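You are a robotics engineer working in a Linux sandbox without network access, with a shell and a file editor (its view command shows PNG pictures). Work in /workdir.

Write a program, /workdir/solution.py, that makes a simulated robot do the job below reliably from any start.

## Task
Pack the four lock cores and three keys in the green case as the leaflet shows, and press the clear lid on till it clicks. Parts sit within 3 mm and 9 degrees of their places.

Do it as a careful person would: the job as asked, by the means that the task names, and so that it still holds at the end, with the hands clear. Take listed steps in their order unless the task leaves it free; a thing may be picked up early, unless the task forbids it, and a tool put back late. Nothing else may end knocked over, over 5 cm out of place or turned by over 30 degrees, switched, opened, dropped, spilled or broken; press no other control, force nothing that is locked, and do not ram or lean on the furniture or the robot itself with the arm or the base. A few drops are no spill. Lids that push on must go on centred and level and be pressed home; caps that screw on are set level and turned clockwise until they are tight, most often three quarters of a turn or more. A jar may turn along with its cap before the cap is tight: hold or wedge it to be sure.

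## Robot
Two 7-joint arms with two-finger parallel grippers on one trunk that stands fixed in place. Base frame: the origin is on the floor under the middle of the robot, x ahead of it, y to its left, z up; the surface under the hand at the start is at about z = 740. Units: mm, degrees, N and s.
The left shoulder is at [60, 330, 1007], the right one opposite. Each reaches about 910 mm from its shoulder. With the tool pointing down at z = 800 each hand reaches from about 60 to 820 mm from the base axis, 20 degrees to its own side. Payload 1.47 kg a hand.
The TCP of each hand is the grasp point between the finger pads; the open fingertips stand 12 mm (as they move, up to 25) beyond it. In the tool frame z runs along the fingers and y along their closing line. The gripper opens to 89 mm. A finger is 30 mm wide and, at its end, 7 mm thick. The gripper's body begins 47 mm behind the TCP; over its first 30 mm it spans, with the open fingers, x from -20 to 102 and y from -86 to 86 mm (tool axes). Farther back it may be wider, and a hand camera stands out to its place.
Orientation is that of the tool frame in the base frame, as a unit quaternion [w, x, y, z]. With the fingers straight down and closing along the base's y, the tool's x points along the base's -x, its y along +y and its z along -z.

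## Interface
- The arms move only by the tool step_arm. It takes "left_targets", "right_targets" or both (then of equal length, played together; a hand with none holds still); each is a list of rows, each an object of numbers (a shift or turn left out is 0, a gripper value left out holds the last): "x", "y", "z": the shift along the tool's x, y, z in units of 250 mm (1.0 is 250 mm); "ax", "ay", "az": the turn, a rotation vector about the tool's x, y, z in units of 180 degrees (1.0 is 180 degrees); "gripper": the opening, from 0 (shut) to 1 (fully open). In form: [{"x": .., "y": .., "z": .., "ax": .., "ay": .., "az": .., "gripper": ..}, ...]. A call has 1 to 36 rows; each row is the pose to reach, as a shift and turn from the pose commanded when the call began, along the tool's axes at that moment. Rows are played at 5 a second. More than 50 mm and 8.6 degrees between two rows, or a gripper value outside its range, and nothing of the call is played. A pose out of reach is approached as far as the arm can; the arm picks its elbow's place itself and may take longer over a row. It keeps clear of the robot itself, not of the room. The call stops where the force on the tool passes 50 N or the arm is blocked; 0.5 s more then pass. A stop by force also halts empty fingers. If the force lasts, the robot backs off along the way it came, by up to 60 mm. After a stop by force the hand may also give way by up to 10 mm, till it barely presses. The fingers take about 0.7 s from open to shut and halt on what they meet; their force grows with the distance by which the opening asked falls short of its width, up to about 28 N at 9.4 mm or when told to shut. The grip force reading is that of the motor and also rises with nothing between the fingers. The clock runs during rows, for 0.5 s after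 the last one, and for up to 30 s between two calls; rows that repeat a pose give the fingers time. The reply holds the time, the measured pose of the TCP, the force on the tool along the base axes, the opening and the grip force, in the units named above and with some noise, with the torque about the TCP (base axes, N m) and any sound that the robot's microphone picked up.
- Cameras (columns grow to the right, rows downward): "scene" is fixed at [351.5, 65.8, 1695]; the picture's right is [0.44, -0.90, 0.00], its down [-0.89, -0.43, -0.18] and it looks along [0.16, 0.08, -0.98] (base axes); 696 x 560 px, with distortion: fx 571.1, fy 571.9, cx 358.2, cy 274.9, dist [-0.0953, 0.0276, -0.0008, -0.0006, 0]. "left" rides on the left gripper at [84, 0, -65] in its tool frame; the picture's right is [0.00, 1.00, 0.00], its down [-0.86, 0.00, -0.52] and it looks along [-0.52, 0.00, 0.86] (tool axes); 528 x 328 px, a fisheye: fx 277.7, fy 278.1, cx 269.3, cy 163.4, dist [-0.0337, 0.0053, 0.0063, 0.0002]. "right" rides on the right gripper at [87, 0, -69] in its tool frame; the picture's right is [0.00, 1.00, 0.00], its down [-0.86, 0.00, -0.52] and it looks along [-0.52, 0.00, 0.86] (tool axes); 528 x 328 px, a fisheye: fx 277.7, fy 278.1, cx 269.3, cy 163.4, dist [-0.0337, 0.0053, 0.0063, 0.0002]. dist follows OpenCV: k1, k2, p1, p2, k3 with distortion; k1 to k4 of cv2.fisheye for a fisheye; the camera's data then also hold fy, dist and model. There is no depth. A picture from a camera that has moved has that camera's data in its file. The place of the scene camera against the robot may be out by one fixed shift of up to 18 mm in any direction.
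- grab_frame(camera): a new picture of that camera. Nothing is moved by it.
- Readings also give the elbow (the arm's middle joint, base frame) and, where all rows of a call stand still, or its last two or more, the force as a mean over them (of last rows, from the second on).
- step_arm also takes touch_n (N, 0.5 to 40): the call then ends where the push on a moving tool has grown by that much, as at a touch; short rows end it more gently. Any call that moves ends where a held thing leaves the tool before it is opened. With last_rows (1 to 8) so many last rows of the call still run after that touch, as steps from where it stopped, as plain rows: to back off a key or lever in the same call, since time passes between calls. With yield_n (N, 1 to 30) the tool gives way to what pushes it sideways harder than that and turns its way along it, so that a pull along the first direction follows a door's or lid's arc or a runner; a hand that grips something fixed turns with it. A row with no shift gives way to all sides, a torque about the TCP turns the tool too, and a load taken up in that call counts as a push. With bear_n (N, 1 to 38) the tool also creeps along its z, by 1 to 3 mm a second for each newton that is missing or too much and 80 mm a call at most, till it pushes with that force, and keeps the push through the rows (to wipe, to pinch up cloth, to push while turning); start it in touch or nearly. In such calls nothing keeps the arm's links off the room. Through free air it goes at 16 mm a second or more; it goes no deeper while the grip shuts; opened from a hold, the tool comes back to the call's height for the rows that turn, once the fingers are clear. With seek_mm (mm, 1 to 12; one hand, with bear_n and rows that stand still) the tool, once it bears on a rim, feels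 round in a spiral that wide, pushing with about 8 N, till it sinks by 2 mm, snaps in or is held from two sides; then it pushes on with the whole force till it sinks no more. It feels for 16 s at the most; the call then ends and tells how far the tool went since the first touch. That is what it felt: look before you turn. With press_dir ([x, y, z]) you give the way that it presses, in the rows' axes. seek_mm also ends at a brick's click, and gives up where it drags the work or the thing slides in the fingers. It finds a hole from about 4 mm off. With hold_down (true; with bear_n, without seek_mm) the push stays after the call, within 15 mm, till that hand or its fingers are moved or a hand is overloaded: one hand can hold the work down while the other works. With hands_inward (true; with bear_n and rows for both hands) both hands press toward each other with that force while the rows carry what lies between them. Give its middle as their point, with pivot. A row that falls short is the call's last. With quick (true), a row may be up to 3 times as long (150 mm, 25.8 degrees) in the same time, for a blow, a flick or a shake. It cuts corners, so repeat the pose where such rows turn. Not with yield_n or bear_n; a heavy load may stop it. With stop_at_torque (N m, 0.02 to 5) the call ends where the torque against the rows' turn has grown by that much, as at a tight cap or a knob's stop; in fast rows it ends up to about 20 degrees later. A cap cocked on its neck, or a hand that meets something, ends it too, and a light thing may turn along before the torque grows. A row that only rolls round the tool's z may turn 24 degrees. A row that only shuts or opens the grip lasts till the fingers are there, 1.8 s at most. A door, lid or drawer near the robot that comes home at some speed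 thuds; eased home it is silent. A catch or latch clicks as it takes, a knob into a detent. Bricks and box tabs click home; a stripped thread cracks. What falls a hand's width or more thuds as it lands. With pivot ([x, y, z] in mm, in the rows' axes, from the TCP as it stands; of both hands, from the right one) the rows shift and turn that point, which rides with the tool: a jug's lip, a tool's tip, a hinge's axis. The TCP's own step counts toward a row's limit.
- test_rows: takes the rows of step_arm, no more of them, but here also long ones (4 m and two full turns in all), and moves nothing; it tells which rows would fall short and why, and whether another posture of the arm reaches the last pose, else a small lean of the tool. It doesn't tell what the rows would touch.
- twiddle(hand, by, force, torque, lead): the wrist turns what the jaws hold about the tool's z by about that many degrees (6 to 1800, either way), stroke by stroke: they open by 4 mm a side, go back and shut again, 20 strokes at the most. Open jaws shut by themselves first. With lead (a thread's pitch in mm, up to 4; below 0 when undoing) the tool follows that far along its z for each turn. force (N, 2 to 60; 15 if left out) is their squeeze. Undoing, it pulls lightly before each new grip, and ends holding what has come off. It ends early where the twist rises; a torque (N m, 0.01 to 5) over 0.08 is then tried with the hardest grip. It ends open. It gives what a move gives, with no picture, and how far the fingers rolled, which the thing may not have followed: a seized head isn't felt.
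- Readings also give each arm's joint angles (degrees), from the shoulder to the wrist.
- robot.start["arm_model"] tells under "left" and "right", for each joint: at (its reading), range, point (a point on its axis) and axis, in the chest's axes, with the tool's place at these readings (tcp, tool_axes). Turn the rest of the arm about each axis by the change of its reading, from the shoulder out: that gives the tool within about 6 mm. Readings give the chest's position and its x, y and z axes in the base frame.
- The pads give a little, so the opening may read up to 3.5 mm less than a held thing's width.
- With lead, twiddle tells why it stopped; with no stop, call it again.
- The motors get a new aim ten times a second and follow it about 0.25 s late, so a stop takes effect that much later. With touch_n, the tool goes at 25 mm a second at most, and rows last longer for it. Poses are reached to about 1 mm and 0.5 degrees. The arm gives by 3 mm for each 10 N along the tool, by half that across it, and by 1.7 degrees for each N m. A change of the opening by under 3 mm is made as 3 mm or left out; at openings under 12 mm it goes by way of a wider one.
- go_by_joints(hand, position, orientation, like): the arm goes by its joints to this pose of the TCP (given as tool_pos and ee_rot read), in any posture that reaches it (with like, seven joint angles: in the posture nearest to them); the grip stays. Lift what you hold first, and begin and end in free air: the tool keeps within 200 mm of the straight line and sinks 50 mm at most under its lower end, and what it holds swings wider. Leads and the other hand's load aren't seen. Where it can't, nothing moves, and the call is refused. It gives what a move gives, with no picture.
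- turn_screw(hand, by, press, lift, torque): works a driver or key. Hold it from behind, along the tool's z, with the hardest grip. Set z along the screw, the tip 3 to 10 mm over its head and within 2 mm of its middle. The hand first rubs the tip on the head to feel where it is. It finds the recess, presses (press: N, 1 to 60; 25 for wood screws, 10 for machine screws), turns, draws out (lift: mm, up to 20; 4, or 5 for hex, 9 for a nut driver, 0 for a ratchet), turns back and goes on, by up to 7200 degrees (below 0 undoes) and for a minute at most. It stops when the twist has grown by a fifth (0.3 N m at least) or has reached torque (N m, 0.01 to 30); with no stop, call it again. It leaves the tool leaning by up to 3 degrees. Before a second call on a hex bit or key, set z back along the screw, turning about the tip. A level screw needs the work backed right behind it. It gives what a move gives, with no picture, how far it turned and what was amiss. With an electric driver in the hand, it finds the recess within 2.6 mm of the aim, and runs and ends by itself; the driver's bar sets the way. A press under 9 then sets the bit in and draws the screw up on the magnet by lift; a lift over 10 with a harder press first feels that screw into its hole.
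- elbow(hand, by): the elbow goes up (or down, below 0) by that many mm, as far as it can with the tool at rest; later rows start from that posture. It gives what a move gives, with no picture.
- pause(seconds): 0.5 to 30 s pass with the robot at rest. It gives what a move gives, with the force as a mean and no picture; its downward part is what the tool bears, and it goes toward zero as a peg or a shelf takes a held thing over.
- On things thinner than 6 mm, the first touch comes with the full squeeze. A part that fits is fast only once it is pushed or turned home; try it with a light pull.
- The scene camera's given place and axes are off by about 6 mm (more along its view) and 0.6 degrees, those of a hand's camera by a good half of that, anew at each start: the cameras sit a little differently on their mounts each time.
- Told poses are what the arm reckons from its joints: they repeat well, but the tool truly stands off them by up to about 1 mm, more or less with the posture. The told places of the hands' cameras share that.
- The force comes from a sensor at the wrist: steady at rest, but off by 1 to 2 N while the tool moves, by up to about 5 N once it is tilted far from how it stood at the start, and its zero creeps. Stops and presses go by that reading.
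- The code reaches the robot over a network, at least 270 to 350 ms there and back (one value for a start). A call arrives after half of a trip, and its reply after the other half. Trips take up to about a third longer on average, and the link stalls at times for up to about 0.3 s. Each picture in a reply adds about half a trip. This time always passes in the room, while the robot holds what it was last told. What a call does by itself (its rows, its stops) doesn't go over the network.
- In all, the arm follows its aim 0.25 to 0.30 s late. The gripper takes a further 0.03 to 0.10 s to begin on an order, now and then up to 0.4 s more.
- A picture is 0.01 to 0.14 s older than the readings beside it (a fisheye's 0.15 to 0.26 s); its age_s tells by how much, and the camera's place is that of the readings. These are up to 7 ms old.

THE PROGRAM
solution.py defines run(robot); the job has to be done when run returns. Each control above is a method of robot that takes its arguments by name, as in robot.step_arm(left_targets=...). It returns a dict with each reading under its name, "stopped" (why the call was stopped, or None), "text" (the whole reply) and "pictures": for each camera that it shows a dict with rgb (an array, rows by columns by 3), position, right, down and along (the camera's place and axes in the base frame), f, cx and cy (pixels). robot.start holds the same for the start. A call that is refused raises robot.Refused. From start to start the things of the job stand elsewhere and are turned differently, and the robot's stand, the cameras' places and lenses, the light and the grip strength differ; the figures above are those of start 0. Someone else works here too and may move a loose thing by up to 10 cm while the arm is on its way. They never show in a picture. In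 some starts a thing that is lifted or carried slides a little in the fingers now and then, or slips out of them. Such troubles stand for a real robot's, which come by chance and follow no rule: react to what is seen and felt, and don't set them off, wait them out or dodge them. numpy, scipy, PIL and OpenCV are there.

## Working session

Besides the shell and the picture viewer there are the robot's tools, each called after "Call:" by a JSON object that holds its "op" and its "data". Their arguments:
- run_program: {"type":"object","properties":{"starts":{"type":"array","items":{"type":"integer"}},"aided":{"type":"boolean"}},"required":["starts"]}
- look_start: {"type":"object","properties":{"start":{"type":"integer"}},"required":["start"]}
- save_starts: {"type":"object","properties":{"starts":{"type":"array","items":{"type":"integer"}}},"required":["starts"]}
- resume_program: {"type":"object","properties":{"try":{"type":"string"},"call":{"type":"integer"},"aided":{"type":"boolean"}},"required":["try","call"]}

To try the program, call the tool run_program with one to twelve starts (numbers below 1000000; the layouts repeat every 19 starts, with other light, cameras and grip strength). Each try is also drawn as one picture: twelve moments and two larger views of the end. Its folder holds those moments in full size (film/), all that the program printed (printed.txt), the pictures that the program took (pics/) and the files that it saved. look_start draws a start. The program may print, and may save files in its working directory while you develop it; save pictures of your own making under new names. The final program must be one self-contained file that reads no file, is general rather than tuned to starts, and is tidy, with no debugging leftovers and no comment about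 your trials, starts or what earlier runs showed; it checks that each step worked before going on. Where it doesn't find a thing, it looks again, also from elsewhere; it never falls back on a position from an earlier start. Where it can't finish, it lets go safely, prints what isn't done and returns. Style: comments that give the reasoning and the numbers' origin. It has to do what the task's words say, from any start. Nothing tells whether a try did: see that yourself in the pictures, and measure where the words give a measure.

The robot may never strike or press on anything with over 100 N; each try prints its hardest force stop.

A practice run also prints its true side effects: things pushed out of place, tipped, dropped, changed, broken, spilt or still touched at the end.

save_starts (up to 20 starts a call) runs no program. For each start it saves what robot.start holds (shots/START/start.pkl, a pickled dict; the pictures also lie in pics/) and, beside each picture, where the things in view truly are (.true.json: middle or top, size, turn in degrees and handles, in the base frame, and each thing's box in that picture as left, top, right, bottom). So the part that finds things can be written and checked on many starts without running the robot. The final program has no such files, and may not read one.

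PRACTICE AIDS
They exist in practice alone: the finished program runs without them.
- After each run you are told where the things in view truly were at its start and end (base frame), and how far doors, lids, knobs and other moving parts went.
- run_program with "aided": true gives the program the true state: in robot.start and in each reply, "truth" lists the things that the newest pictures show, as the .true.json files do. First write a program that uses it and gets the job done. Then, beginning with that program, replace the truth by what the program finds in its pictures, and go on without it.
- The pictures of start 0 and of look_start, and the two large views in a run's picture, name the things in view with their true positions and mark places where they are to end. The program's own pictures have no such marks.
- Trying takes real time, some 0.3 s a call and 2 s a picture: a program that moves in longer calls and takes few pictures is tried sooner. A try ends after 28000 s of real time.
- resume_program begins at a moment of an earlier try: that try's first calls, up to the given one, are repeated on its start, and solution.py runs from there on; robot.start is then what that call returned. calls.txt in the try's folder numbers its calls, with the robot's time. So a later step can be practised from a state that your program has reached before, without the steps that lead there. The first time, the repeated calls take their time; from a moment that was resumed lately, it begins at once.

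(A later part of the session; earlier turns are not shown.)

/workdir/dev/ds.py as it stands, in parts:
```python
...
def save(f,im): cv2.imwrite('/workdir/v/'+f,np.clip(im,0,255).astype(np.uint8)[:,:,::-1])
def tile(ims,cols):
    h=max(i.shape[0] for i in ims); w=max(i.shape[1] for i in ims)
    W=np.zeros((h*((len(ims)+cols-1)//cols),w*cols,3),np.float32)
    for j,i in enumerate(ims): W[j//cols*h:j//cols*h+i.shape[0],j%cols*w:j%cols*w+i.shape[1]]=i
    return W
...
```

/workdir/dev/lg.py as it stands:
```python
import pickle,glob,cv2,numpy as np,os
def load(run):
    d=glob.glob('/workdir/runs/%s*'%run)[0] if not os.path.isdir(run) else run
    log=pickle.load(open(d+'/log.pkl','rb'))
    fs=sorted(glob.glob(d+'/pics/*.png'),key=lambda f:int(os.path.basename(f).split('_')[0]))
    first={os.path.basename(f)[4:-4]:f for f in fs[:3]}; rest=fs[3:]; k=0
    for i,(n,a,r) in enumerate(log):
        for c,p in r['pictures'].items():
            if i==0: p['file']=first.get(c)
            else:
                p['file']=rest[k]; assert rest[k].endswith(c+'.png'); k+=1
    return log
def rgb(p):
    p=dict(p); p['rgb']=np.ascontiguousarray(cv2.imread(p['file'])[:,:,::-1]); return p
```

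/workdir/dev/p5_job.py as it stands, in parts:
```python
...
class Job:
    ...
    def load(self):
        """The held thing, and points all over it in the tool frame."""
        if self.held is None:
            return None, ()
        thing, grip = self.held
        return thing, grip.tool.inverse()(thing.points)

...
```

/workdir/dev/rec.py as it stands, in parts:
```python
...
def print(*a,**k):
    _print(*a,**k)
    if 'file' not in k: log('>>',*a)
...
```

Call:
{"op": "run_program", "data": {"starts": [114,116,118,120,121,122,125,127], "aided": true}}

```text
start 114: the program ran to its end; ended at 4783 s after 2618 calls; force stops 0; side effects: none; picture: runs/024_start114/film.png
truly, at the start (base frame, mm): matched core middle [477.0, 283.0, 762.0], turned 47.0 degrees; matched core middle [467.0, 228.0, 762.0], turned 121.0 degrees; matched core middle [551.0, 319.0, 747.0], turned -3.0 degrees; matched core middle [483.0, 90.0, 762.0], turned -57.0 degrees; black-headed key middle [514.0, -40.0, 773.0], turned -90.0 degrees; black-headed key middle [514.0, -95.0, 773.0], turned -90.0 degrees; fitting key middle [574.0, -67.0, 773.0], turned -90.0 degrees; case lid middle [643.0, 25.0, 772.0], turned -89.0 degrees; core case middle [540.0, 70.0, 762.0], turned -90.0 degrees; green crew t-shirt middle [594.0, 609.0, 797.0], its own corners (two of the hem, then the upper outer ends) [[503.0, 645.0, 746.0], [542.0, 615.0, 745.0], [487.0, 520.0, 754.0], [505.0, 580.0, 745.0]], the middle of its top edge [632.0, 604.0, 841.0], 11% lying open; shirt basket middle [590.0, 610.0, 762.0], turned 90.0 degrees; core set kit board middle [590.0, 70.0, 751.0], turned -90.0 degrees
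truly, at the end (base frame, mm): matched core middle [529.0, 112.0, 774.0], turned -140.0 degrees; matched core middle [529.0, 84.0, 774.0], turned 101.0 degrees; matched core middle [529.0, 28.0, 774.0], turned -58.0 degrees; matched core middle [529.0, 57.0, 774.0], turned -124.0 degrees; black-headed key middle [556.0, 108.0, 779.0], turned -90.0 degrees; black-headed key middle [556.0, 70.0, 779.0], turned -90.0 degrees; fitting key middle [539.0, -7.0, 753.0], turned -55.0 degrees; case lid middle [643.0, 25.0, 772.0], turned -89.0 degrees; folded green t-shirt middle [624.0, -444.0, 769.0], turned -89.0 degrees; folded green t-shirt middle [641.0, -439.0, 749.0], turned -91.0 degrees; green crew t-shirt middle [594.0, 609.0, 797.0], its own corners (two of the hem, then the upper outer ends) [[503.0, 645.0, 746.0], [542.0, 615.0, 745.0], [487.0, 520.0, 754.0], [505.0, 580.0, 745.0]], the middle of its top edge [632.0, 604.0, 841.0], 11% lying open; shirt basket middle [590.0, 610.0, 762.0], turned 90.0 degrees; core case middle [540.0, 70.0, 762.0], turned -90.0 degrees; core set kit board middle [590.0, 70.0, 751.0], turned -90.0 degrees
dropped on purpose; trying again
the left arm was stopped on its way (stopped in row 4 (left hand): the held thing left the tool; the commanded pose is now the measured one); trying again
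dropped on purpose; trying again
dropped on purpose; trying again
there is no way to get at the brass key; trying again
there is no way to get at the brass key; trying again
there is no way to get at the brass key; trying again
there is no way to get at the brass key; trying again
there is no way to get at the brass key; trying again
the grip on the brass key reads 0.0 mm; trying again
there is no way to get at the brass key; trying again
there is no way to get at the brass key; trying again
there is no way to get at the brass key; trying again
the brass key is not where it was; trying again
there is no way to get at the brass key; trying again
there is no way to get at the brass key; trying again
there is no way to get at the brass key; trying again
the grip on the brass key reads 0.0 mm; trying again
there is no way to get at the brass key; trying again
there is no way to get at the brass key; trying again
there is no way to get at the brass key; trying again
there is no way to get at the brass key; trying again
there is no way to get at the brass key; trying again
Stopped: gave up on a brass key. Not done: brass key, lid.

start 116: the program ran to its end; ended at 2110 s after 1267 calls; force stops 0; side effects: none; picture: runs/024_start116/film.png
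truly, at the start (base frame, mm): matched core middle [532.0, -19.0, 762.0], turned -50.0 degrees; matched core middle [489.0, -168.0, 747.0], turned -95.0 degrees; matched core middle [693.0, 187.0, 753.0], turned 120.0 degrees; matched core middle [518.0, -94.0, 762.0], turned -39.0 degrees; black-headed key middle [564.0, -190.0, 773.0], turned -90.0 degrees; black-headed key middle [564.0, -245.0, 773.0], turned -90.0 degrees; fitting key middle [624.0, -217.0, 773.0], turned -90.0 degrees; case lid middle [716.0, 64.0, 772.0], turned -82.0 degrees; core case middle [590.0, -80.0, 762.0], turned -90.0 degrees
truly, at the end (base frame, mm): matched core middle [578.0, -67.0, 774.0], turned -38.0 degrees; matched core middle [578.0, -122.0, 774.0], turned -100.0 degrees; matched core middle [579.0, -38.0, 774.0], turned 89.0 degrees; matched core middle [579.0, -94.0, 774.0], turned -32.0 degrees; black-headed key middle [605.0, -43.0, 779.0], turned 90.0 degrees; black-headed key middle [605.0, -81.0, 779.0], turned 90.0 degrees; fitting key middle [605.0, -117.0, 779.0], turned 90.0 degrees; case lid middle [590.0, -80.0, 785.0], turned -90.0 degrees; green crew t-shirt middle [644.0, 459.0, 797.0], its own corners (two of the hem, then the upper outer ends) [[552.0, 495.0, 746.0], [591.0, 465.0, 745.0], [536.0, 370.0, 754.0], [555.0, 430.0, 745.0]], the middle of its top edge [682.0, 454.0, 841.0], 11% lying open; shirt basket middle [640.0, 460.0, 762.0], turned 90.0 degrees; folded green t-shirt middle [674.0, -594.0, 769.0], turned -89.0 degrees; folded green t-shirt middle [691.0, -589.0, 749.0], turned -91.0 degrees; core case middle [590.0, -80.0, 762.0], turned -90.0 degrees; core set kit board middle [640.0, -80.0, 751.0], turned -90.0 degrees
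dropped on purpose; trying again
the left arm was stopped on its way (stopped in row 4 (left hand): the held thing left the tool; the commanded pose is now the measured one); trying again
the fingers met something on the way to the black key; trying again
the right arm was stopped on its way (stopped in row 10 (right hand): the held thing left the tool; the commanded pose is now the measured one); trying again
the right arm was stopped on its way (stopped in row 18 (right hand): the held thing left the tool; the commanded pose is now the measured one); trying again
dropped on purpose; trying again
dropped on purpose; trying again
the left arm was stopped on its way (stopped in row 3 (left hand): the held thing left the tool; the commanded pose is now the measured one); trying again
The cores and keys are packed and the lid has clicked.

start 118: the program ran to its end; ended at 2062 s after 1256 calls; force stops 0; side effects: none; picture: runs/024_start118/film.png
truly, at the start (base frame, mm): matched core middle [488.0, 169.0, 762.0], turned -79.0 degrees; matched core middle [581.0, 177.0, 762.0], turned -165.0 degrees; matched core middle [447.0, 6.0, 753.0], turned -153.0 degrees; matched core middle [437.0, -137.0, 747.0], turned -3.0 degrees; black-headed key middle [514.0, -140.0, 773.0], turned -90.0 degrees; black-headed key middle [514.0, -195.0, 773.0], turned -90.0 degrees; fitting key middle [574.0, -167.0, 773.0], turned -90.0 degrees; case lid middle [673.0, 146.0, 772.0], turned -60.0 degrees; folded green t-shirt middle [624.0, -544.0, 769.0], turned -89.0 degrees; folded green t-shirt middle [641.0, -539.0, 749.0], turned -91.0 degrees; core case middle [540.0, -30.0, 762.0], turned -90.0 degrees; core set kit board middle [590.0,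 -30.0, 751.0], turned -90.0 degrees; green crew t-shirt middle [594.0, 509.0, 797.0], its own corners (two of the hem, then the upper outer ends) [[503.0, 545.0, 746.0], [542.0, 515.0, 745.0], [487.0, 420.0, 754.0], [505.0, 480.0, 745.0]], the middle of its top edge [632.0, 504.0, 841.0], 11% lying open; core set leaflet middle [856.0, -17.0, 873.0], turned -93.0 degrees
truly, at the end (base frame, mm): matched core middle [529.0, -17.0, 774.0], turned -107.0 degrees; matched core middle [529.0, 12.0, 774.0], turned -168.0 degrees; matched core middle [529.0, -44.0, 774.0], turned -148.0 degrees; matched core middle [529.0, -72.0, 774.0], turned 38.0 degrees; black-headed key middle [556.0, 9.0, 779.0], turned -90.0 degrees; black-headed key middle [555.0, -31.0, 779.0], turned -90.0 degrees; fitting key middle [555.0, -69.0, 779.0], turned 90.0 degrees; case lid middle [541.0, -30.0, 785.0], turned -90.0 degrees; green crew t-shirt middle [594.0, 509.0, 797.0], its own corners (two of the hem, then the upper outer ends) [[503.0, 545.0, 746.0], [542.0, 515.0, 745.0], [487.0, 420.0, 754.0], [505.0, 480.0, 745.0]], the middle of its top edge [632.0, 504.0, 841.0], 11% lying open; folded green t-shirt middle [624.0, -544.0, 769.0], turned -89.0 degrees; shirt basket middle [590.0, 510.0, 762.0], turned 90.0 degrees; folded green t-shirt middle [641.0, -539.0, 749.0], turned -91.0 degrees
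dropped on purpose; trying again
dropped on purpose; trying again
the black key seems to have been moved; trying again
the fingers met something on the way to the black key; trying again
the fingers met something on the way to the black key; trying again
dropped on purpose; trying again
dropped on purpose; trying again
The cores and keys are packed and the lid has clicked.

start 120: the program ran to its end; ended at 1240 s after 753 calls; force stops 0; side effects: none; picture: runs/024_start120/film.png
truly, at the start (base frame, mm): matched core middle [447.0, -32.0, 753.0], turned -33.0 degrees; matched core middle [653.0, 311.0, 753.0], turned 23.0 degrees; matched core middle [452.0, 91.0, 747.0], turned -161.0 degrees; matched core middle [463.0, 199.0, 762.0], turned -162.0 degrees; black-headed key middle [514.0, -90.0, 773.0], turned -90.0 degrees; black-headed key middle [514.0, -145.0, 773.0], turned -90.0 degrees; fitting key middle [574.0, -117.0, 773.0], turned -90.0 degrees; case lid middle [649.0, -66.0, 772.0], turned -117.0 degrees; core case middle [540.0, 20.0, 762.0], turned -90.0 degrees; core set kit board middle [590.0, 20.0, 751.0], turned -90.0 degrees
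truly, at the end (base frame, mm): matched core middle [527.0, 7.0, 774.0], turned -34.0 degrees; matched core middle [528.0, 63.0, 774.0], turned -7.0 degrees; matched core middle [528.0, -22.0, 774.0], turned -101.0 degrees; matched core middle [527.0, 34.0, 774.0], turned -176.0 degrees; black-headed key middle [554.0, 58.0, 779.0], turned 90.0 degrees; black-headed key middle [555.0, 20.0, 779.0], turned -90.0 degrees; fitting key middle [553.0, -17.0, 779.0], turned 90.0 degrees; case lid middle [539.0, 21.0, 785.0], turned -90.0 degrees; green crew t-shirt middle [594.0, 559.0, 797.0], its own corners (two of the hem, then the upper outer ends) [[503.0, 595.0, 746.0], [542.0, 565.0, 745.0], [487.0, 470.0, 754.0], [505.0, 530.0, 745.0]], the middle of its top edge [632.0, 554.0, 841.0], 11% lying open; folded green t-shirt middle [624.0, -494.0, 769.0], turned -89.0 degrees; folded green t-shirt middle [641.0, -489.0, 749.0], turned -91.0 degrees; shirt basket middle [590.0, 560.0, 762.0], turned 90.0 degrees
dropped on purpose; trying again
dropped on purpose; trying again
The cores and keys are packed and the lid has clicked.

start 121: the program ran to its end; ended at 1353 s after 814 calls; force stops 0; side effects: none; picture: runs/024_start121/film.png
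truly, at the start (base frame, mm): matched core middle [615.0, 172.0, 753.0], turned -180.0 degrees; matched core middle [465.0, 77.0, 762.0], turned 102.0 degrees; matched core middle [446.0, 32.0, 747.0], turned 116.0 degrees; matched core middle [536.0, 49.0, 762.0], turned -66.0 degrees; black-headed key middle [514.0, -190.0, 773.0], turned -90.0 degrees; black-headed key middle [514.0, -245.0, 773.0], turned -90.0 degrees; fitting key middle [574.0, -217.0, 773.0], turned -90.0 degrees; case lid middle [636.0, -228.0, 772.0], turned 97.0 degrees; core case middle [540.0, -80.0, 762.0], turned -90.0 degrees; core set kit board middle [590.0, -80.0, 751.0], turned -90.0 degrees; core set leaflet middle [856.0, -13.0, 873.0], turned -91.0 degrees; green crew t-shirt middle [594.0, 459.0, 797.0], its own corners (two of the hem, then the upper outer ends) [[502.0, 495.0, 746.0], [541.0, 465.0, 745.0], [486.0, 370.0, 754.0], [505.0, 430.0, 745.0]], the middle of its top edge [632.0, 454.0, 841.0], 11% lying open
truly, at the end (base frame, mm): matched core middle [528.0, -39.0, 774.0], turned 161.0 degrees; matched core middle [529.0, -67.0, 774.0], turned 84.0 degrees; matched core middle [529.0, -122.0, 774.0], turned 124.0 degrees; matched core middle [529.0, -94.0, 774.0], turned -80.0 degrees; black-headed key middle [555.0, -43.0, 779.0], turned 90.0 degrees; black-headed key middle [555.0, -80.0, 779.0], turned -90.0 degrees; fitting key middle [555.0, -117.0, 779.0], turned -90.0 degrees; case lid middle [541.0, -80.0, 785.0], turned 90.0 degrees; green crew t-shirt middle [594.0, 459.0, 797.0], its own corners (two of the hem, then the upper outer ends) [[502.0, 495.0, 746.0], [541.0, 465.0, 745.0], [486.0, 370.0, 754.0], [505.0, 430.0, 745.0]], the middle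 of its top edge [632.0, 454.0, 841.0], 11% lying open; shirt basket middle [590.0, 460.0, 762.0], turned 90.0 degrees; folded green t-shirt middle [624.0, -594.0, 769.0], turned -89.0 degrees; folded green t-shirt middle [641.0, -589.0, 749.0], turned -91.0 degrees; core case middle [541.0, -80.0, 762.0], turned -90.0 degrees; core set kit board middle [590.0, -80.0, 751.0], turned -90.0 degrees
dropped on purpose; trying again
the grip on the black key reads 0.0 mm; trying again
the grip on the black key reads 0.0 mm; trying again
dropped on purpose; trying again
dropped on purpose; trying again
The cores and keys are packed and the lid has clicked.

start 122: the program ran to its end; ended at 4944 s after 2733 calls; force stops 0; side effects: none; picture: runs/024_start122/film.png
truly, at the start (base frame, mm): matched core middle [576.0, -212.0, 762.0], turned -138.0 degrees; matched core middle [786.0, 167.0, 753.0], turned 72.0 degrees; matched core middle [630.0, 174.0, 747.0], turned -165.0 degrees; matched core middle [595.0, 51.0, 762.0], turned 157.0 degrees; black-headed key middle [614.0, -190.0, 773.0], turned -90.0 degrees; black-headed key middle [614.0, -245.0, 773.0], turned -90.0 degrees; fitting key middle [674.0, -217.0, 773.0], turned -90.0 degrees; case lid middle [743.0, -9.0, 772.0], turned 85.0 degrees; core case middle [640.0, -80.0, 762.0], turned -90.0 degrees; core set kit board middle [690.0, -80.0, 751.0], turned -90.0 degrees
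truly, at the end (base frame, mm): matched core middle [629.0, -92.0, 774.0], turned -123.0 degrees; matched core middle [629.0, -37.0, 774.0], turned 57.0 degrees; matched core middle [628.0, -120.0, 774.0], turned -146.0 degrees; matched core middle [628.0, -64.0, 774.0], turned 146.0 degrees; black-headed key middle [655.0, -40.0, 779.0], turned 90.0 degrees; black-headed key middle [657.0, -78.0, 779.0], turned -90.0 degrees; fitting key middle [621.0, -156.0, 750.0], turned -106.0 degrees; case lid middle [743.0, -8.0, 772.0], turned 85.0 degrees; green crew t-shirt middle [694.0, 459.0, 797.0], its own corners (two of the hem, then the upper outer ends) [[602.0, 495.0, 746.0], [641.0, 465.0, 745.0], [586.0, 370.0, 754.0], [605.0, 430.0, 745.0]], the middle of its top edge [732.0, 454.0, 841.0], 11% lying open; shirt basket middle [690.0, 460.0, 762.0], turned 90.0 degrees; folded green t-shirt middle [724.0, -594.0, 769.0], turned -89.0 degrees; folded green t-shirt middle [741.0, -589.0, 749.0], turned -91.0 degrees; core case middle [641.0, -79.0, 762.0], turned -90.0 degrees
dropped on purpose; trying again
dropped on purpose; trying again
the right arm was stopped on its way (stopped in row 8 (right hand): the held thing left the tool; the commanded pose is now the measured one); trying again
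dropped on purpose; trying again
the grip on the brass key reads 0.0 mm; trying again
the grip on the brass key reads 0.0 mm; trying again
the grip on the brass key reads 0.0 mm; trying again
there is no way to get at the brass key; trying again
the grip on the brass key reads 0.0 mm; trying again
the grip on the brass key reads 0.0 mm; trying again
the grip on the brass key reads 0.0 mm; trying again
there is no way to get at the brass key; trying again
there is no way to get at the brass key; trying again
there is no way to get at the brass key; trying again
there is no way to get at the brass key; trying again
the grip on the brass key reads 16.3 mm; trying again
the right arm was stopped on its way (stopped in row 4 (right hand): the held thing left the tool; the commanded pose is now the measured one); trying again
the grip on the brass key reads 0.0 mm; trying again
there is no way to get at the brass key; trying again
there is no way to get at the brass key; trying again
there is no way to get at the brass key; trying again
there is no way to get at the brass key; trying again
there is no way to get at the brass key; trying again
Stopped: gave up on a brass key. Not done: brass key, lid.

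start 125: the program ran to its end; ended at 1351 s after 815 calls; force stops 0; side effects: none; picture: runs/024_start125/film.png
truly, at the start (base frame, mm): matched core middle [528.0, 113.0, 762.0], turned -117.0 degrees; matched core middle [551.0, -284.0, 762.0], turned -168.0 degrees; matched core middle [519.0, 208.0, 753.0], turned -28.0 degrees; matched core middle [528.0, 26.0, 762.0], turned 95.0 degrees; black-headed key middle [564.0, -190.0, 773.0], turned -90.0 degrees; black-headed key middle [564.0, -245.0, 773.0], turned -90.0 degrees; fitting key middle [624.0, -217.0, 773.0], turned -90.0 degrees; case lid middle [731.0, 10.0, 772.0], turned 46.0 degrees; core case middle [590.0, -80.0, 762.0], turned -90.0 degrees; core set kit board middle [640.0, -80.0, 751.0], turned -90.0 degrees
truly, at the end (base frame, mm): matched core middle [579.0, -65.0, 774.0], turned -130.0 degrees; matched core middle [579.0, -122.0, 774.0], turned -147.0 degrees; matched core middle [579.0, -38.0, 774.0], turned -48.0 degrees; matched core middle [579.0, -94.0, 774.0], turned 99.0 degrees; black-headed key middle [607.0, -41.0, 779.0], turned 90.0 degrees; black-headed key middle [605.0, -80.0, 779.0], turned -90.0 degrees; fitting key middle [605.0, -118.0, 779.0], turned 90.0 degrees; case lid middle [591.0, -80.0, 785.0], turned 90.0 degrees; green crew t-shirt middle [644.0, 459.0, 797.0], its own corners (two of the hem, then the upper outer ends) [[552.0, 495.0, 746.0], [591.0, 465.0, 745.0], [536.0, 370.0, 754.0], [555.0, 430.0, 745.0]], the middle of its top edge [682.0, 454.0, 841.0], 11% lying open; shirt basket middle [640.0, 460.0, 762.0], turned 90.0 degrees; folded green t-shirt middle [674.0, -594.0, 769.0], turned -89.0 degrees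; folded green t-shirt middle [691.0, -589.0, 749.0], turned -91.0 degrees; core case middle [591.0, -80.0, 762.0], turned -90.0 degrees; core set kit board middle [640.0, -80.0, 751.0], turned -90.0 degrees
dropped on purpose; trying again
the black key seems to have been moved; trying again
dropped on purpose; trying again
dropped on purpose; trying again
dropped on purpose; trying again
The cores and keys are packed and the lid has clicked.

start 127: the program ran to its end; ended at 4821 s after 2722 calls; force stops 0; side effects: none; picture: runs/024_start127/film.png
truly, at the start (base frame, mm): matched core middle [600.0, 213.0, 753.0], turned -46.0 degrees; matched core middle [624.0, 126.0, 762.0], turned -43.0 degrees; matched core middle [616.0, 163.0, 762.0], turned 80.0 degrees; matched core middle [748.0, 271.0, 747.0], turned -175.0 degrees; black-headed key middle [664.0, -90.0, 773.0], turned -90.0 degrees; black-headed key middle [664.0, -145.0, 773.0], turned -90.0 degrees; fitting key middle [724.0, -117.0, 773.0], turned -90.0 degrees; case lid middle [824.0, 135.0, 772.0], turned 168.0 degrees; core case middle [690.0, 20.0, 762.0], turned -90.0 degrees; core set kit board middle [740.0, 20.0, 751.0], turned -90.0 degrees; green crew t-shirt middle [744.0, 559.0, 797.0], its own corners (two of the hem, then the upper outer ends) [[652.0, 595.0, 746.0], [691.0, 565.0, 745.0], [636.0, 470.0, 754.0], [655.0, 530.0, 745.0]], the middle of its top edge [782.0, 554.0, 841.0], 11% lying open; shirt basket middle [740.0, 560.0, 762.0], turned 90.0 degrees
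truly, at the end (base frame, mm): matched core middle [679.0, 64.0, 774.0], turned -64.0 degrees; matched core middle [678.0, 7.0, 774.0], turned -41.0 degrees; matched core middle [679.0, 36.0, 774.0], turned 61.0 degrees; matched core middle [678.0, -21.0, 774.0], turned 142.0 degrees; black-headed key middle [704.0, 60.0, 779.0], turned -90.0 degrees; black-headed key middle [706.0, 21.0, 779.0], turned 91.0 degrees; fitting key middle [675.0, -58.0, 750.0], turned -102.0 degrees; case lid middle [824.0, 136.0, 772.0], turned 168.0 degrees; green crew t-shirt middle [744.0, 559.0, 797.0], its own corners (two of the hem, then the upper outer ends) [[652.0, 595.0, 746.0], [691.0, 565.0, 745.0], [636.0, 470.0, 754.0], [655.0, 530.0, 745.0]], the middle of its top edge [782.0, 554.0, 841.0], 11% lying open; folded green t-shirt middle [774.0, -494.0, 769.0], turned -89.0 degrees; shirt basket middle [740.0, 560.0, 762.0], turned 90.0 degrees; folded green t-shirt middle [791.0, -489.0, 749.0], turned -91.0 degrees
dropped on purpose; trying again
dropped on purpose; trying again
dropped on purpose; trying again
dropped on purpose; trying again
the grip on the brass key reads 0.0 mm; trying again
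there is no way to get at the brass key; trying again
the grip on the brass key reads 0.0 mm; trying again
a brass key is nowhere to be seen; trying again
the grip on the brass key reads 0.0 mm; trying again
the grip on the brass key reads 0.0 mm; trying again
the grip on the brass key reads 0.0 mm; trying again
there is no way to get at the brass key; trying again
there is no way to get at the brass key; trying again
there is no way to get at the brass key; trying again
there is no way to get at the brass key; trying again
there is no way to get at the brass key; trying again
the brass key is not where it was; trying again
there is no way to get at the brass key; trying again
there is no way to get at the brass key; trying again
there is no way to get at the brass key; trying again
there is no way to get at the brass key; trying again
there is no way to get at the brass key; trying again
there is no way to get at the brass key; trying again
Stopped: gave up on a brass key. Not done: brass key, lid.
```

```bash
cd /workdir; for s in 114 122 127; do echo == $s; awk '/INJECT brass/{f=1} f' runs/024_start$s/log.txt | grep -v "refused\|ground" | cut -c1-170 | head -22; done; cat dev/sh.py | head -40
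```

```text
== 114
[620|1003] INJECT brass key 11 17 [555.7   3.8 884.4]
[621|1004] >> dropped on purpose; trying again
[640|1031] hunt brass key 70 4 [((0.64), [539, -7, 753]), ((0.48), [524, -28, 750]), ((0.47), [564, 45, 776]), ((0.45), [521, -3, 750])]
[657|1070] measured brass key 4 0.7  [538.9  -7.5 753.6] moved 1.9 tilt 93 -146
[657|1070] >> there is no way to get at the brass key; trying again
[676|1096] hunt brass key 70 4 [((0.61), [539, -7, 750]), ((0.46), [525, -27, 750]), ((0.45), [521, -3, 750]), ((0.41), [560, 30, 779])]
[694|1137] measured brass key 4 0.65  [538.7  -7.4 753.2] moved 2.2 tilt 92 -145
[694|1137] >> there is no way to get at the brass key; trying again
[712|1161] hunt brass key 70 4 [((0.57), [539, -7, 750]), ((0.47), [526, -28, 750]), ((0.45), [521, -3, 750]), ((0.39), [560, 30, 779])]
[730|1205] measured brass key 4 0.6  [538.9  -7.4 753.4] moved 1.7 tilt 93 -146
[730|1205] hunt brass key 135 4 [((0.57), [539, -7, 750]), ((0.47), [526, -28, 750]), ((0.45), [521, -3, 750]), ((0.39), [565, 48, 770])]
[767|1259] hunt brass key None 4 [((0.62), [540, -8, 750]), ((0.6), [562, 236, 758]), ((0.53), [560, 200, 763]), ((0.45), [557, 32, 779])]
[786|1316] measured brass key 4 0.25 LOST [561.6 235.8 757.9] moved 0.0 tilt 78 90
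[803|1340] measured brass key 4 0.22 LOST [559.6 200.1 763.2] moved 0.0 tilt 102 81
[803|1340] >> there is no way to get at the brass key; trying again
[821|1364] hunt brass key 70 4 [(0.52, [538, -8, 757]), ((0.45), [526, -27, 750]), ((0.44), [521, -3, 750]), ((0.41), [560, 31, 779])]
[821|1364] hunt brass key 135 4 [(0.52, [538, -8, 757]), ((0.45), [525, -27, 750]), ((0.45), [521, -2, 750]), ((0.41), [560, 31, 779])]
[839|1421] measured brass key 4 0.57  [538.9  -7.5 753.9] moved 4.5 tilt 94 -146
[875|1463] hunt brass key None 4 [((0.61), [568, 44, 783]), ((0.59), [566, 23, 784]), ((0.51), [541, -8, 757]), ((0.5), [529, 227, 763])]
[895|1522] measured brass key 4 0.46 LOST [567.6  43.8 783.5] moved 0.0 tilt 78 -103
[911|1545] measured brass key 4 0.49 LOST [565.8  23.1 784.4] moved 0.0 tilt 78 96
[911|1545] >> there is no way to get at the brass key; trying again
== 122
[608|986] INJECT brass key 8 17 [ 655.7 -165.2  883.6]
[609|987] >> dropped on purpose; trying again
[628|1013] hunt brass key 70 4 [((0.62), [631, -161, 750]), ((0.45), [664, -105, 770]), ((0.41), [614, -144, 755]), ((0.38), [614, -171, 750])]
[645|1049] measured brass key 4 0.68  [ 631.2 -161.2  752.2] moved 3.2 tilt 87 163
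[646|1049] plan brass key right hold 2 37 8.6 low final False cost 49.9 pick (-47, 6, 6) place (-30, 11, 11) goal [-174.3   38.8  -34.5]
[657|1068] gripped 0.0 22.3 [-0.9 -0.1  1.1] off [0.2 0.1 0.7]
[657|1068] >> the grip on the brass key reads 0.0 mm; trying again
[676|1090] hunt brass key 70 4 [((0.59), [628, -161, 750]), ((0.49), [613, -143, 757]), ((0.4), [660, -114, 779]), ((0.39), [614, -171, 757])]
[694|1129] measured brass key 4 0.67  [ 627.6 -160.4  752.4] moved 2.1 tilt 90 171
[695|1129] plan brass key right hold 2 58 10.5 low final False cost 76.3 pick (-54, 6, 6) place (-45, 6, 6) goal [-173.7  -41.2  -34.5]
[706|1148] gripped 0.0 22.9 [-0.6  0.2  0.8] off [0.  0.3 0.8]
[706|1148] >> the grip on the brass key reads 0.0 mm; trying again
[725|1171] hunt brass key 70 4 [(0.52, [622, -156, 750]), ((0.44), [610, -139, 757]), ((0.41), [659, -114, 779]), ((0.39), [666, -205, 766])]
[725|1171] hunt brass key 135 4 [(0.52, [622, -156, 750]), ((0.41), [659, -114, 779]), ((0.35), [607, -231, 760]), ((0.33), [611, -93, 760])]
[742|1225] measured brass key 4 0.59  [ 622.2 -156.1  753.5] moved 1.7 tilt 94 169
[779|1267] hunt brass key None 4 [((0.55), [660, 79, 763]), ((0.49), [656, -118, 779]), ((0.48), [660, 49, 763]), ((0.46), [665, -105, 770])]
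[797|1325] measured brass key 4 0.26 LOST [660.   78.6 763.2] moved 0.0 tilt 102 81
[816|1353] measured brass key 4 0.48 LOST [ 656.2 -118.4  779. ] moved 0.0 tilt 0 0
[834|1381] measured brass key 4 0.2 LOST [659.6  49.2 763.2] moved 0.0 tilt 102 79
[837|1388] plan brass key right hold 2 87 8.3 low final False cost 107.4 pick (109, 18, -18) place (109, 18, -18) goal [-173.2  -36.7  -34. ]
[853|1411] measured brass key 4 0.73  [ 622.3 -156.   753. ] moved 0.5 tilt 94 169
[854|1411] plan brass key right hold 2 64 7.2 low final False cost 81.9 pick (-56, 6, 6) place (-45, 3, 3) goal [-173.7  -41.2  -34.5]
== 127
[525|832] INJECT brass key 10 17 [701.3 -61.7 884.1]
[526|833] >> dropped on purpose; trying again
[545|862] hunt brass key 70 4 [((0.51), [677, -59, 750]), ((0.37), [712, 0, 770]), ((0.35), [661, -45, 757]), ((0.29), [708, -19, 779])]
[545|862] hunt brass key 135 4 [((0.51), [677, -59, 750]), ((0.36), [675, 64, 789]), ((0.35), [662, -45, 757]), ((0.32), [708, 71, 788])]
[562|907] measured brass key 4 0.7  [676.6 -59.7 752.9] moved 2.5 tilt 91 174
[563|907] plan brass key right hold 2 47 7.2 low final False cost 62.6 pick (129, 6, -6) place (135, 6, -5) goal [-174.3  -38.9  -34.5]
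[574|928] gripped 0.0 19.1 [ 0.9 -0.6  1.8] off [-0.1 -0.1  0.3]
[574|928] >> the grip on the brass key reads 0.0 mm; trying again
[593|953] hunt brass key 70 4 [((0.48), [672, -57, 750]), ((0.41), [709, -107, 766]), ((0.41), [659, -40, 757]), ((0.36), [654, -130, 758])]
[593|953] hunt brass key 135 4 [((0.48), [673, -57, 750]), ((0.41), [659, -40, 757]), ((0.37), [653, -131, 760]), ((0.36), [659, 6, 763])]
[610|997] measured brass key 4 0.65  [671.8 -57.1 752.5] moved 2.2 tilt 90 169
[610|997] >> there is no way to get at the brass key; trying again
[629|1020] hunt brass key 70 4 [((0.48), [672, -57, 750]), ((0.41), [711, -108, 765]), ((0.41), [659, -40, 757]), ((0.34), [658, -69, 750])]
[629|1020] hunt brass key 135 4 [((0.47), [672, -57, 750]), ((0.4), [659, -40, 757]), ((0.37), [659, 9, 763]), ((0.37), [653, -131, 760])]
[664|1077] hunt brass key None 4 [((0.51), [711, 183, 763]), ((0.47), [707, 164, 776]), ((0.43), [733, 252, 751]), ((0.41), [711, 152, 760])]
[681|1128] measured brass key 4 0.29 LOST [711.1 183.1 763.2] moved 0.0 tilt 102 77
[717|1169] hunt brass key None 4 [((0.6), [671, -57, 750]), ((0.56), [712, -17, 779]), ((0.48), [679, -50, 768]), ((0.42), [670, -126, 758])]
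[734|1224] measured brass key 4 0.59  [671.8 -57.1 753. ] moved 2.6 tilt 90 170
[751|1246] measured brass key 4 0.47 LOST [711.7 -17.3 779. ] moved 0.0 tilt 0 0
[768|1272] measured brass key 4 0.62  [671.7 -57.1 752.9] moved 12.6 tilt 90 169
[769|1272] plan brass key right hold 2 64 7.1 low final False cost 82.4 pick (-56, 6, 6) place (-45, 6, 6) goal [-174.3  -38.9  -34.5]
[780|1291] gripped 0.0 19.7 [-0.2  0.4  1.6] off [-0.   0.5  0.4]
# python3 sh.py RUN first last [cols] [scale]: tiles the pictures of these calls
from ds import *
L=lg.load(sys.argv[1]); idx=[]
for a in sys.argv[2].split(','):
    a=a.split('-'); idx+=range(int(a[0]),int(a[-1])+1)
cols=int(sys.argv[3]) if len(sys.argv)>3 else 3; sc=float(sys.argv[4]) if len(sys.argv)>4 else 1
ims=[]
for i in idx:
    n,a,r=L[i]
    for c,p in r['pictures'].items():
        if n=='grab_frame' or c+'_targets' in a:
            im=cv2.resize(lg.rgb(p)['rgb'],None,fx=sc,fy=sc,interpolation=cv2.INTER_CUBIC); cv2.putText(im,'%d %s'%(i,c),(30,20),0,.6,(255,255,0),2); ims.append(im)
save('sh.png',tile(ims,cols)); print(len(ims))
```

```bash
cd /workdir/dev; cat > t_32.py <<'E'
from ds import *
ims=[]
for run,a,b in (('024_start114',641,657),('024_start122',629,645),('024_start122',725,742),('024_start127',546,562)):
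    L=lg.load(run)
    for i in range(a,b+1):
        n,k,r=L[i]
        if n=='grab_frame':
            im=lg.rgb(list(r['pictures'].values())[0])['rgb'][10:230,130:410]; im=cv2.resize(im,None,fx=1.4,fy=1.4,interpolation=cv2.INTER_CUBIC); cv2.putText(im,'%s %d'%(run[-3:],i),(5,15),0,.5,(255,255,0),1); ims.append(im)
save('a.png',tile(ims,4)); print(len(ims))
E
python3 t_32.py
```

```text
17
```

View /workdir/v/a.png

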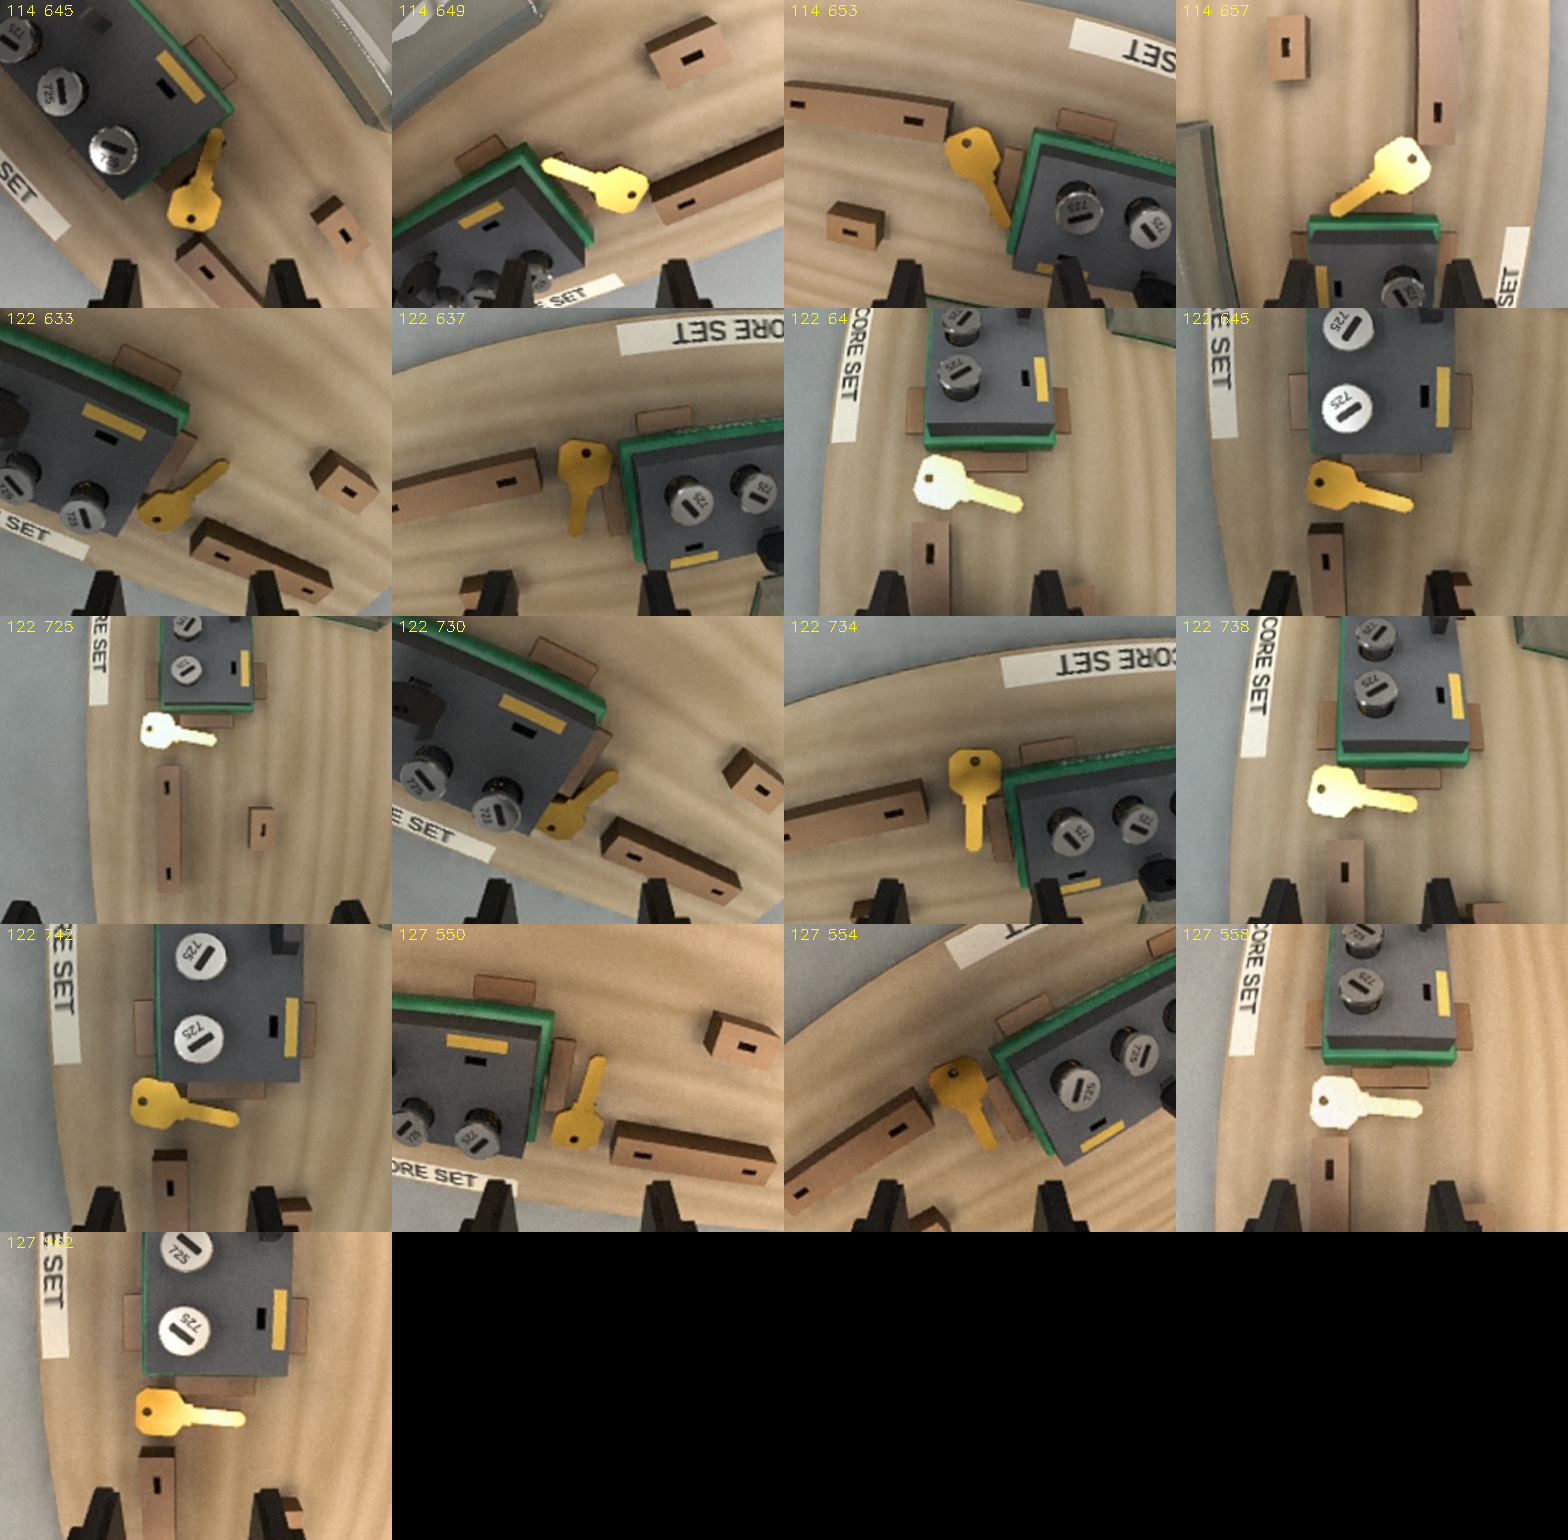

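```bash
cd /workdir; grep -l "drag" runs/*/log.txt | head; grep -h -A4 "\] drag" runs/*/log.txt | cut -c1-190 | grep -v "^--" | grep "drag\|measured\|>>" | head -30; grep -n -A32 "def drag" dev/old/p5_c5.py | cut -c1-170
```

```text
runs/018_start88/log.txt
runs/018_start94/log.txt
runs/019_start87/log.txt
runs/019_start88/log.txt
runs/019_start91/log.txt
runs/019_start92/log.txt
runs/019_start94/log.txt
runs/019_start96/log.txt
[321|617] drag [-68.  18.   0.] (90, 0, 0) [ 0.2 -0.1 -1.6] [0.5 0.2 0.3]
[322|621] dragged [-68.6  18.5  -0.3] [0.6 0.1 0. ] None
[342|654] measured black key 4 0.04 LOST [ 405.9 -130.3  752.3] moved 0.0 tilt 90 37
[381|735] measured black key 4 0.8  [ 474.4 -148.7  752.3] moved 1.5 tilt 90 36
[388|761] drag [-68.  18.   0.] (90, 0, 0) [ 0.3 -0.2 -1.8] [0.1 0.6 0.8]
[389|765] dragged [-68.5  18.2  -0.3] [ 0.4  0.1 -0.1] None
[408|796] measured black key 4 0.05 LOST [ 405.9 -130.5  752.3] moved 0.0 tilt 90 36
[447|874] measured black key 4 0.82  [ 474.3 -148.8  752.1] moved 0.9 tilt 90 37
[594|1168] drag [45.  0.  0.] (120, 10, -10) [ 2.1 -1.  -1.2] [0.  0.  0.8]
[595|1171] dragged [44.6  0.8 -0.5] [ 0.4 -0.3 -0.1] None
[616|1206] measured black key 4 0.46 LOST [575.6 -29.1 779. ] moved 0.0 tilt 90 1
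[652|1275] measured black key 4 0.49 LOST [568.3 -12.5 766.3] moved 0.0 tilt 90 92
[674|1338] drag [45.  0.  0.] (120, 10, -10) [ 0.5  1.1 -1.3] [ 0.1 -0.1  0.7]
[675|1341] dragged [43.1 -0.4 -1.6] [0.1 0.  0.3] None
[695|1372] measured black key 4 0.51 LOST [575.6 -30.1 778.9] moved 0.0 tilt 90 0
[729|1430] measured black key 4 0.63  [533.3 -29.5 779. ] moved 0.8 tilt 90 0
[734|1448] drag [24. -6.  0.] (120, 10, -10) [-0.5 -0.6 -1.5] [0.2 0.  0.5]
[735|1450] dragged [23.4 -6.3 -0.1] [ 0.  -0.3  0.1] None
[755|1481] measured black key 4 0.59  [546.1 -33.4 778.7] moved 10.9 tilt 90 0
[775|1518] measured black key 4 0.53  [546.  -32.7 778.3] moved 0.9 tilt 90 1
[407|767] drag [-70.   0.   0.] (-90, 0, 0) [-0.6 -0.6 -3.3] [-0.4 -0.5  0.5]
[408|771] dragged [-69.9   0.5  -0.5] [-0.2 -0.4 -0.4] None
[426|801] measured black key 4 0.07 LOST [ 474.  -210.2  759.5] moved 0.0 tilt 109 -179
[462|885] measured black key 4 0.76  [ 543.6 -210.6  759.9] moved 11.1 tilt 111 -179
[467|908] drag [-68. -18.   0.] (-90, 0, 0) [ 0.1 -0.2 -3.6] [-0.8 -0.1  0.1]
[468|912] dragged [-67.3 -17.5   0.2] [-0.2 -0.2 -0.5] None
[486|944] measured black key 4 0.14 LOST [ 476.3 -228.1  759.9] moved 0.0 tilt 111 -179
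[391|647] drag [68. 18.  0.] (-90, 0, 0) [ 0.3 -0.1 -0.5] [ 0.2 -0.1  0.9]
[392|652] dragged [ 67.6  17.8 -29.2] [0.2 0.2 0.2] None
[429|726] measured black key 4 0.57  [ 583.2 -103.   785.1] moved 13.4 tilt 89 -157
85:    def drag(self, thing):
86-        """(hand, pose, shift) to slide a thing that can't be gripped into the open with the fingertips, or None."""
87-        points, spot, shifts = thing.pose(thing.points), thing.pose(thing.holds[0].point), []
88-        spot[2] = points[np.linalg.norm((points - spot)[:, :2], axis=1) < thing.size / 2, 2].max()
89-        passable = np.maximum(points[:, 2] + 2.5, self.room.heights(points, thing) + 0.1)
90-        walls = [b for b in self.room.blocks(thing) if b.top > points[:, 2].min() + 2] + [self.room.floors[1]]
91-        for length, angle in itertools.product((25, 45, 70), range(0, 360, 15)):
92-            shift = length * spoke(angle)
93-            swept = points + np.linspace(0.2, 1, 8)[:, None, None] * shift
94-            if (self.room.heights(swept, thing) < passable).all():
95-                space = min(np.abs(distances(walls, (spot + shift) * [1, 1, 0])).min(), 35)
96-                shifts.append((length / 10 + shift[0] / 15 - space + self.rng.uniform(0, 3 * thing.snags), shift))
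97-        for _, shift in sorted(shifts, key=lambda pair: pair[0])[:8]:
98-            options = [(cost + np.linalg.norm(aside) / 2, hand, pose) for hand in self.hands
99-                       for aside in [0 * X] + [7 * spoke(angle) for angle in range(0, 360, 60)]
100-                       for cost, pose in [self.fingertips_on(hand, thing, spot + aside, shift)] if cost < np.inf]
101-            if options:
102-                return (*min(options, key=lambda option: option[0])[1:], shift)
103-        return None
104-
105-    def viewpoints(self, hand, target, like, distance, count):
106-        """Up to count poses that see the target ahead of the fingers from different sides, the
107-        first as like the given attitude as can be."""
108-        outward, found, sights = np.cross(unit((target - hand.shoulder) * [1, 1, 0]), Z), [], []
109-        blocks, cruise, points = self.room.blocks(), self.room.cruise, gripper_skin(round(hand.opening))
110-        changes = itertools.product(range(0, 41, 5), range(-180, 180, 20), range(-60, 41, 10))
111-        for lean, spin, tilt in sorted(changes, key=lambda c: c[0] + abs(c[1]) / 4 + abs(c[2])):
112-            R = turn(outward, lean) @ turn(Z, spin) @ like @ turn(Y, -tilt)
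113-            pose = Pose(target - R @ (10, 0, distance), R)
114-            sight = unit(pose(CAMERA) - target)
115-            if (R[2, 2] < -0.72 and sight[2] > 0.7 and all(sight @ other < 0.88 for other in sights)
116-                    and hand.reaches(pose) and hand.reaches(raised(pose, hand.opening, cruise))
117-                    and self.room.gaps(pose(points), blocks).min() > 12):
--
386:    def drag(self, thing):
387-        drag = self.planner.drag(thing)
388-        if drag is None:
389-            raise self.miss(thing, f"there is no way to get at the {thing.name}")
390-        hand, pose, shift = drag
391-        self.open_to(hand, 0)
392-        self.travel(hand, pose.shifted(15 * Z))
393-        if hand.feel(pose.shifted(-8 * Z), 2.5, 1.2):
394-            raise self.miss(thing, f"the fingertips did not find the {thing.name}")
395-        log("drag", shift.round(), att(pose), (hand.pose.p - pose.p).round(1), hand.force)
396-        start = hand.pose.p
397-        # 6 N on the rubbery fingertips takes it along; the first rows let the push build up.
398-        hand.play([hand.aim] * 4 + hand.path(hand.aim, [hand.aim.shifted(shift)], 4), tolerance=0,
399-                  bear_n=6, touch_n=20, press_dir=(-hand.aim.R[2]).tolist())
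400-        log("dragged", (hand.pose.p - start).round(1), hand.force, hand.stopped)
401-        thing.pose, thing.lost = thing.pose.shifted(0.7 * shift), True
402-        self.rise(hand)
403-
404-    def aim_at_case(self, hand):
405-        """The case's pose as this arm reckons it in this posture."""
406-        view, (held, load) = hand.look(), self.load()
407-        if not isinstance(held, Lid):
408-            view.hide(hand.pose(load))
409-        for thing in self.room.things:
410-            if thing.packed:
411-                view.hide(thing.pose(corners((*thing.box[0][:2], thing.depth - thing.height), thing.box[1])))
412-        case, agreement = fit_case([view], hand.case)
413-        log("case", (case.p - hand.case.p).round(1), round(case.yaw - hand.case.yaw, 2), round(agreement, 2))
414-        return case if agreement > 0.5 and case.gap(hand.case)[0] < 5 else hand.case
415-
416-    def insert(self, hand, goal):
417-        """Puts the held thing into its seat. Where it lands on the rim instead, it is lifted
418-        and tried a little aside, mostly along the pads, where it may have slid."""
```

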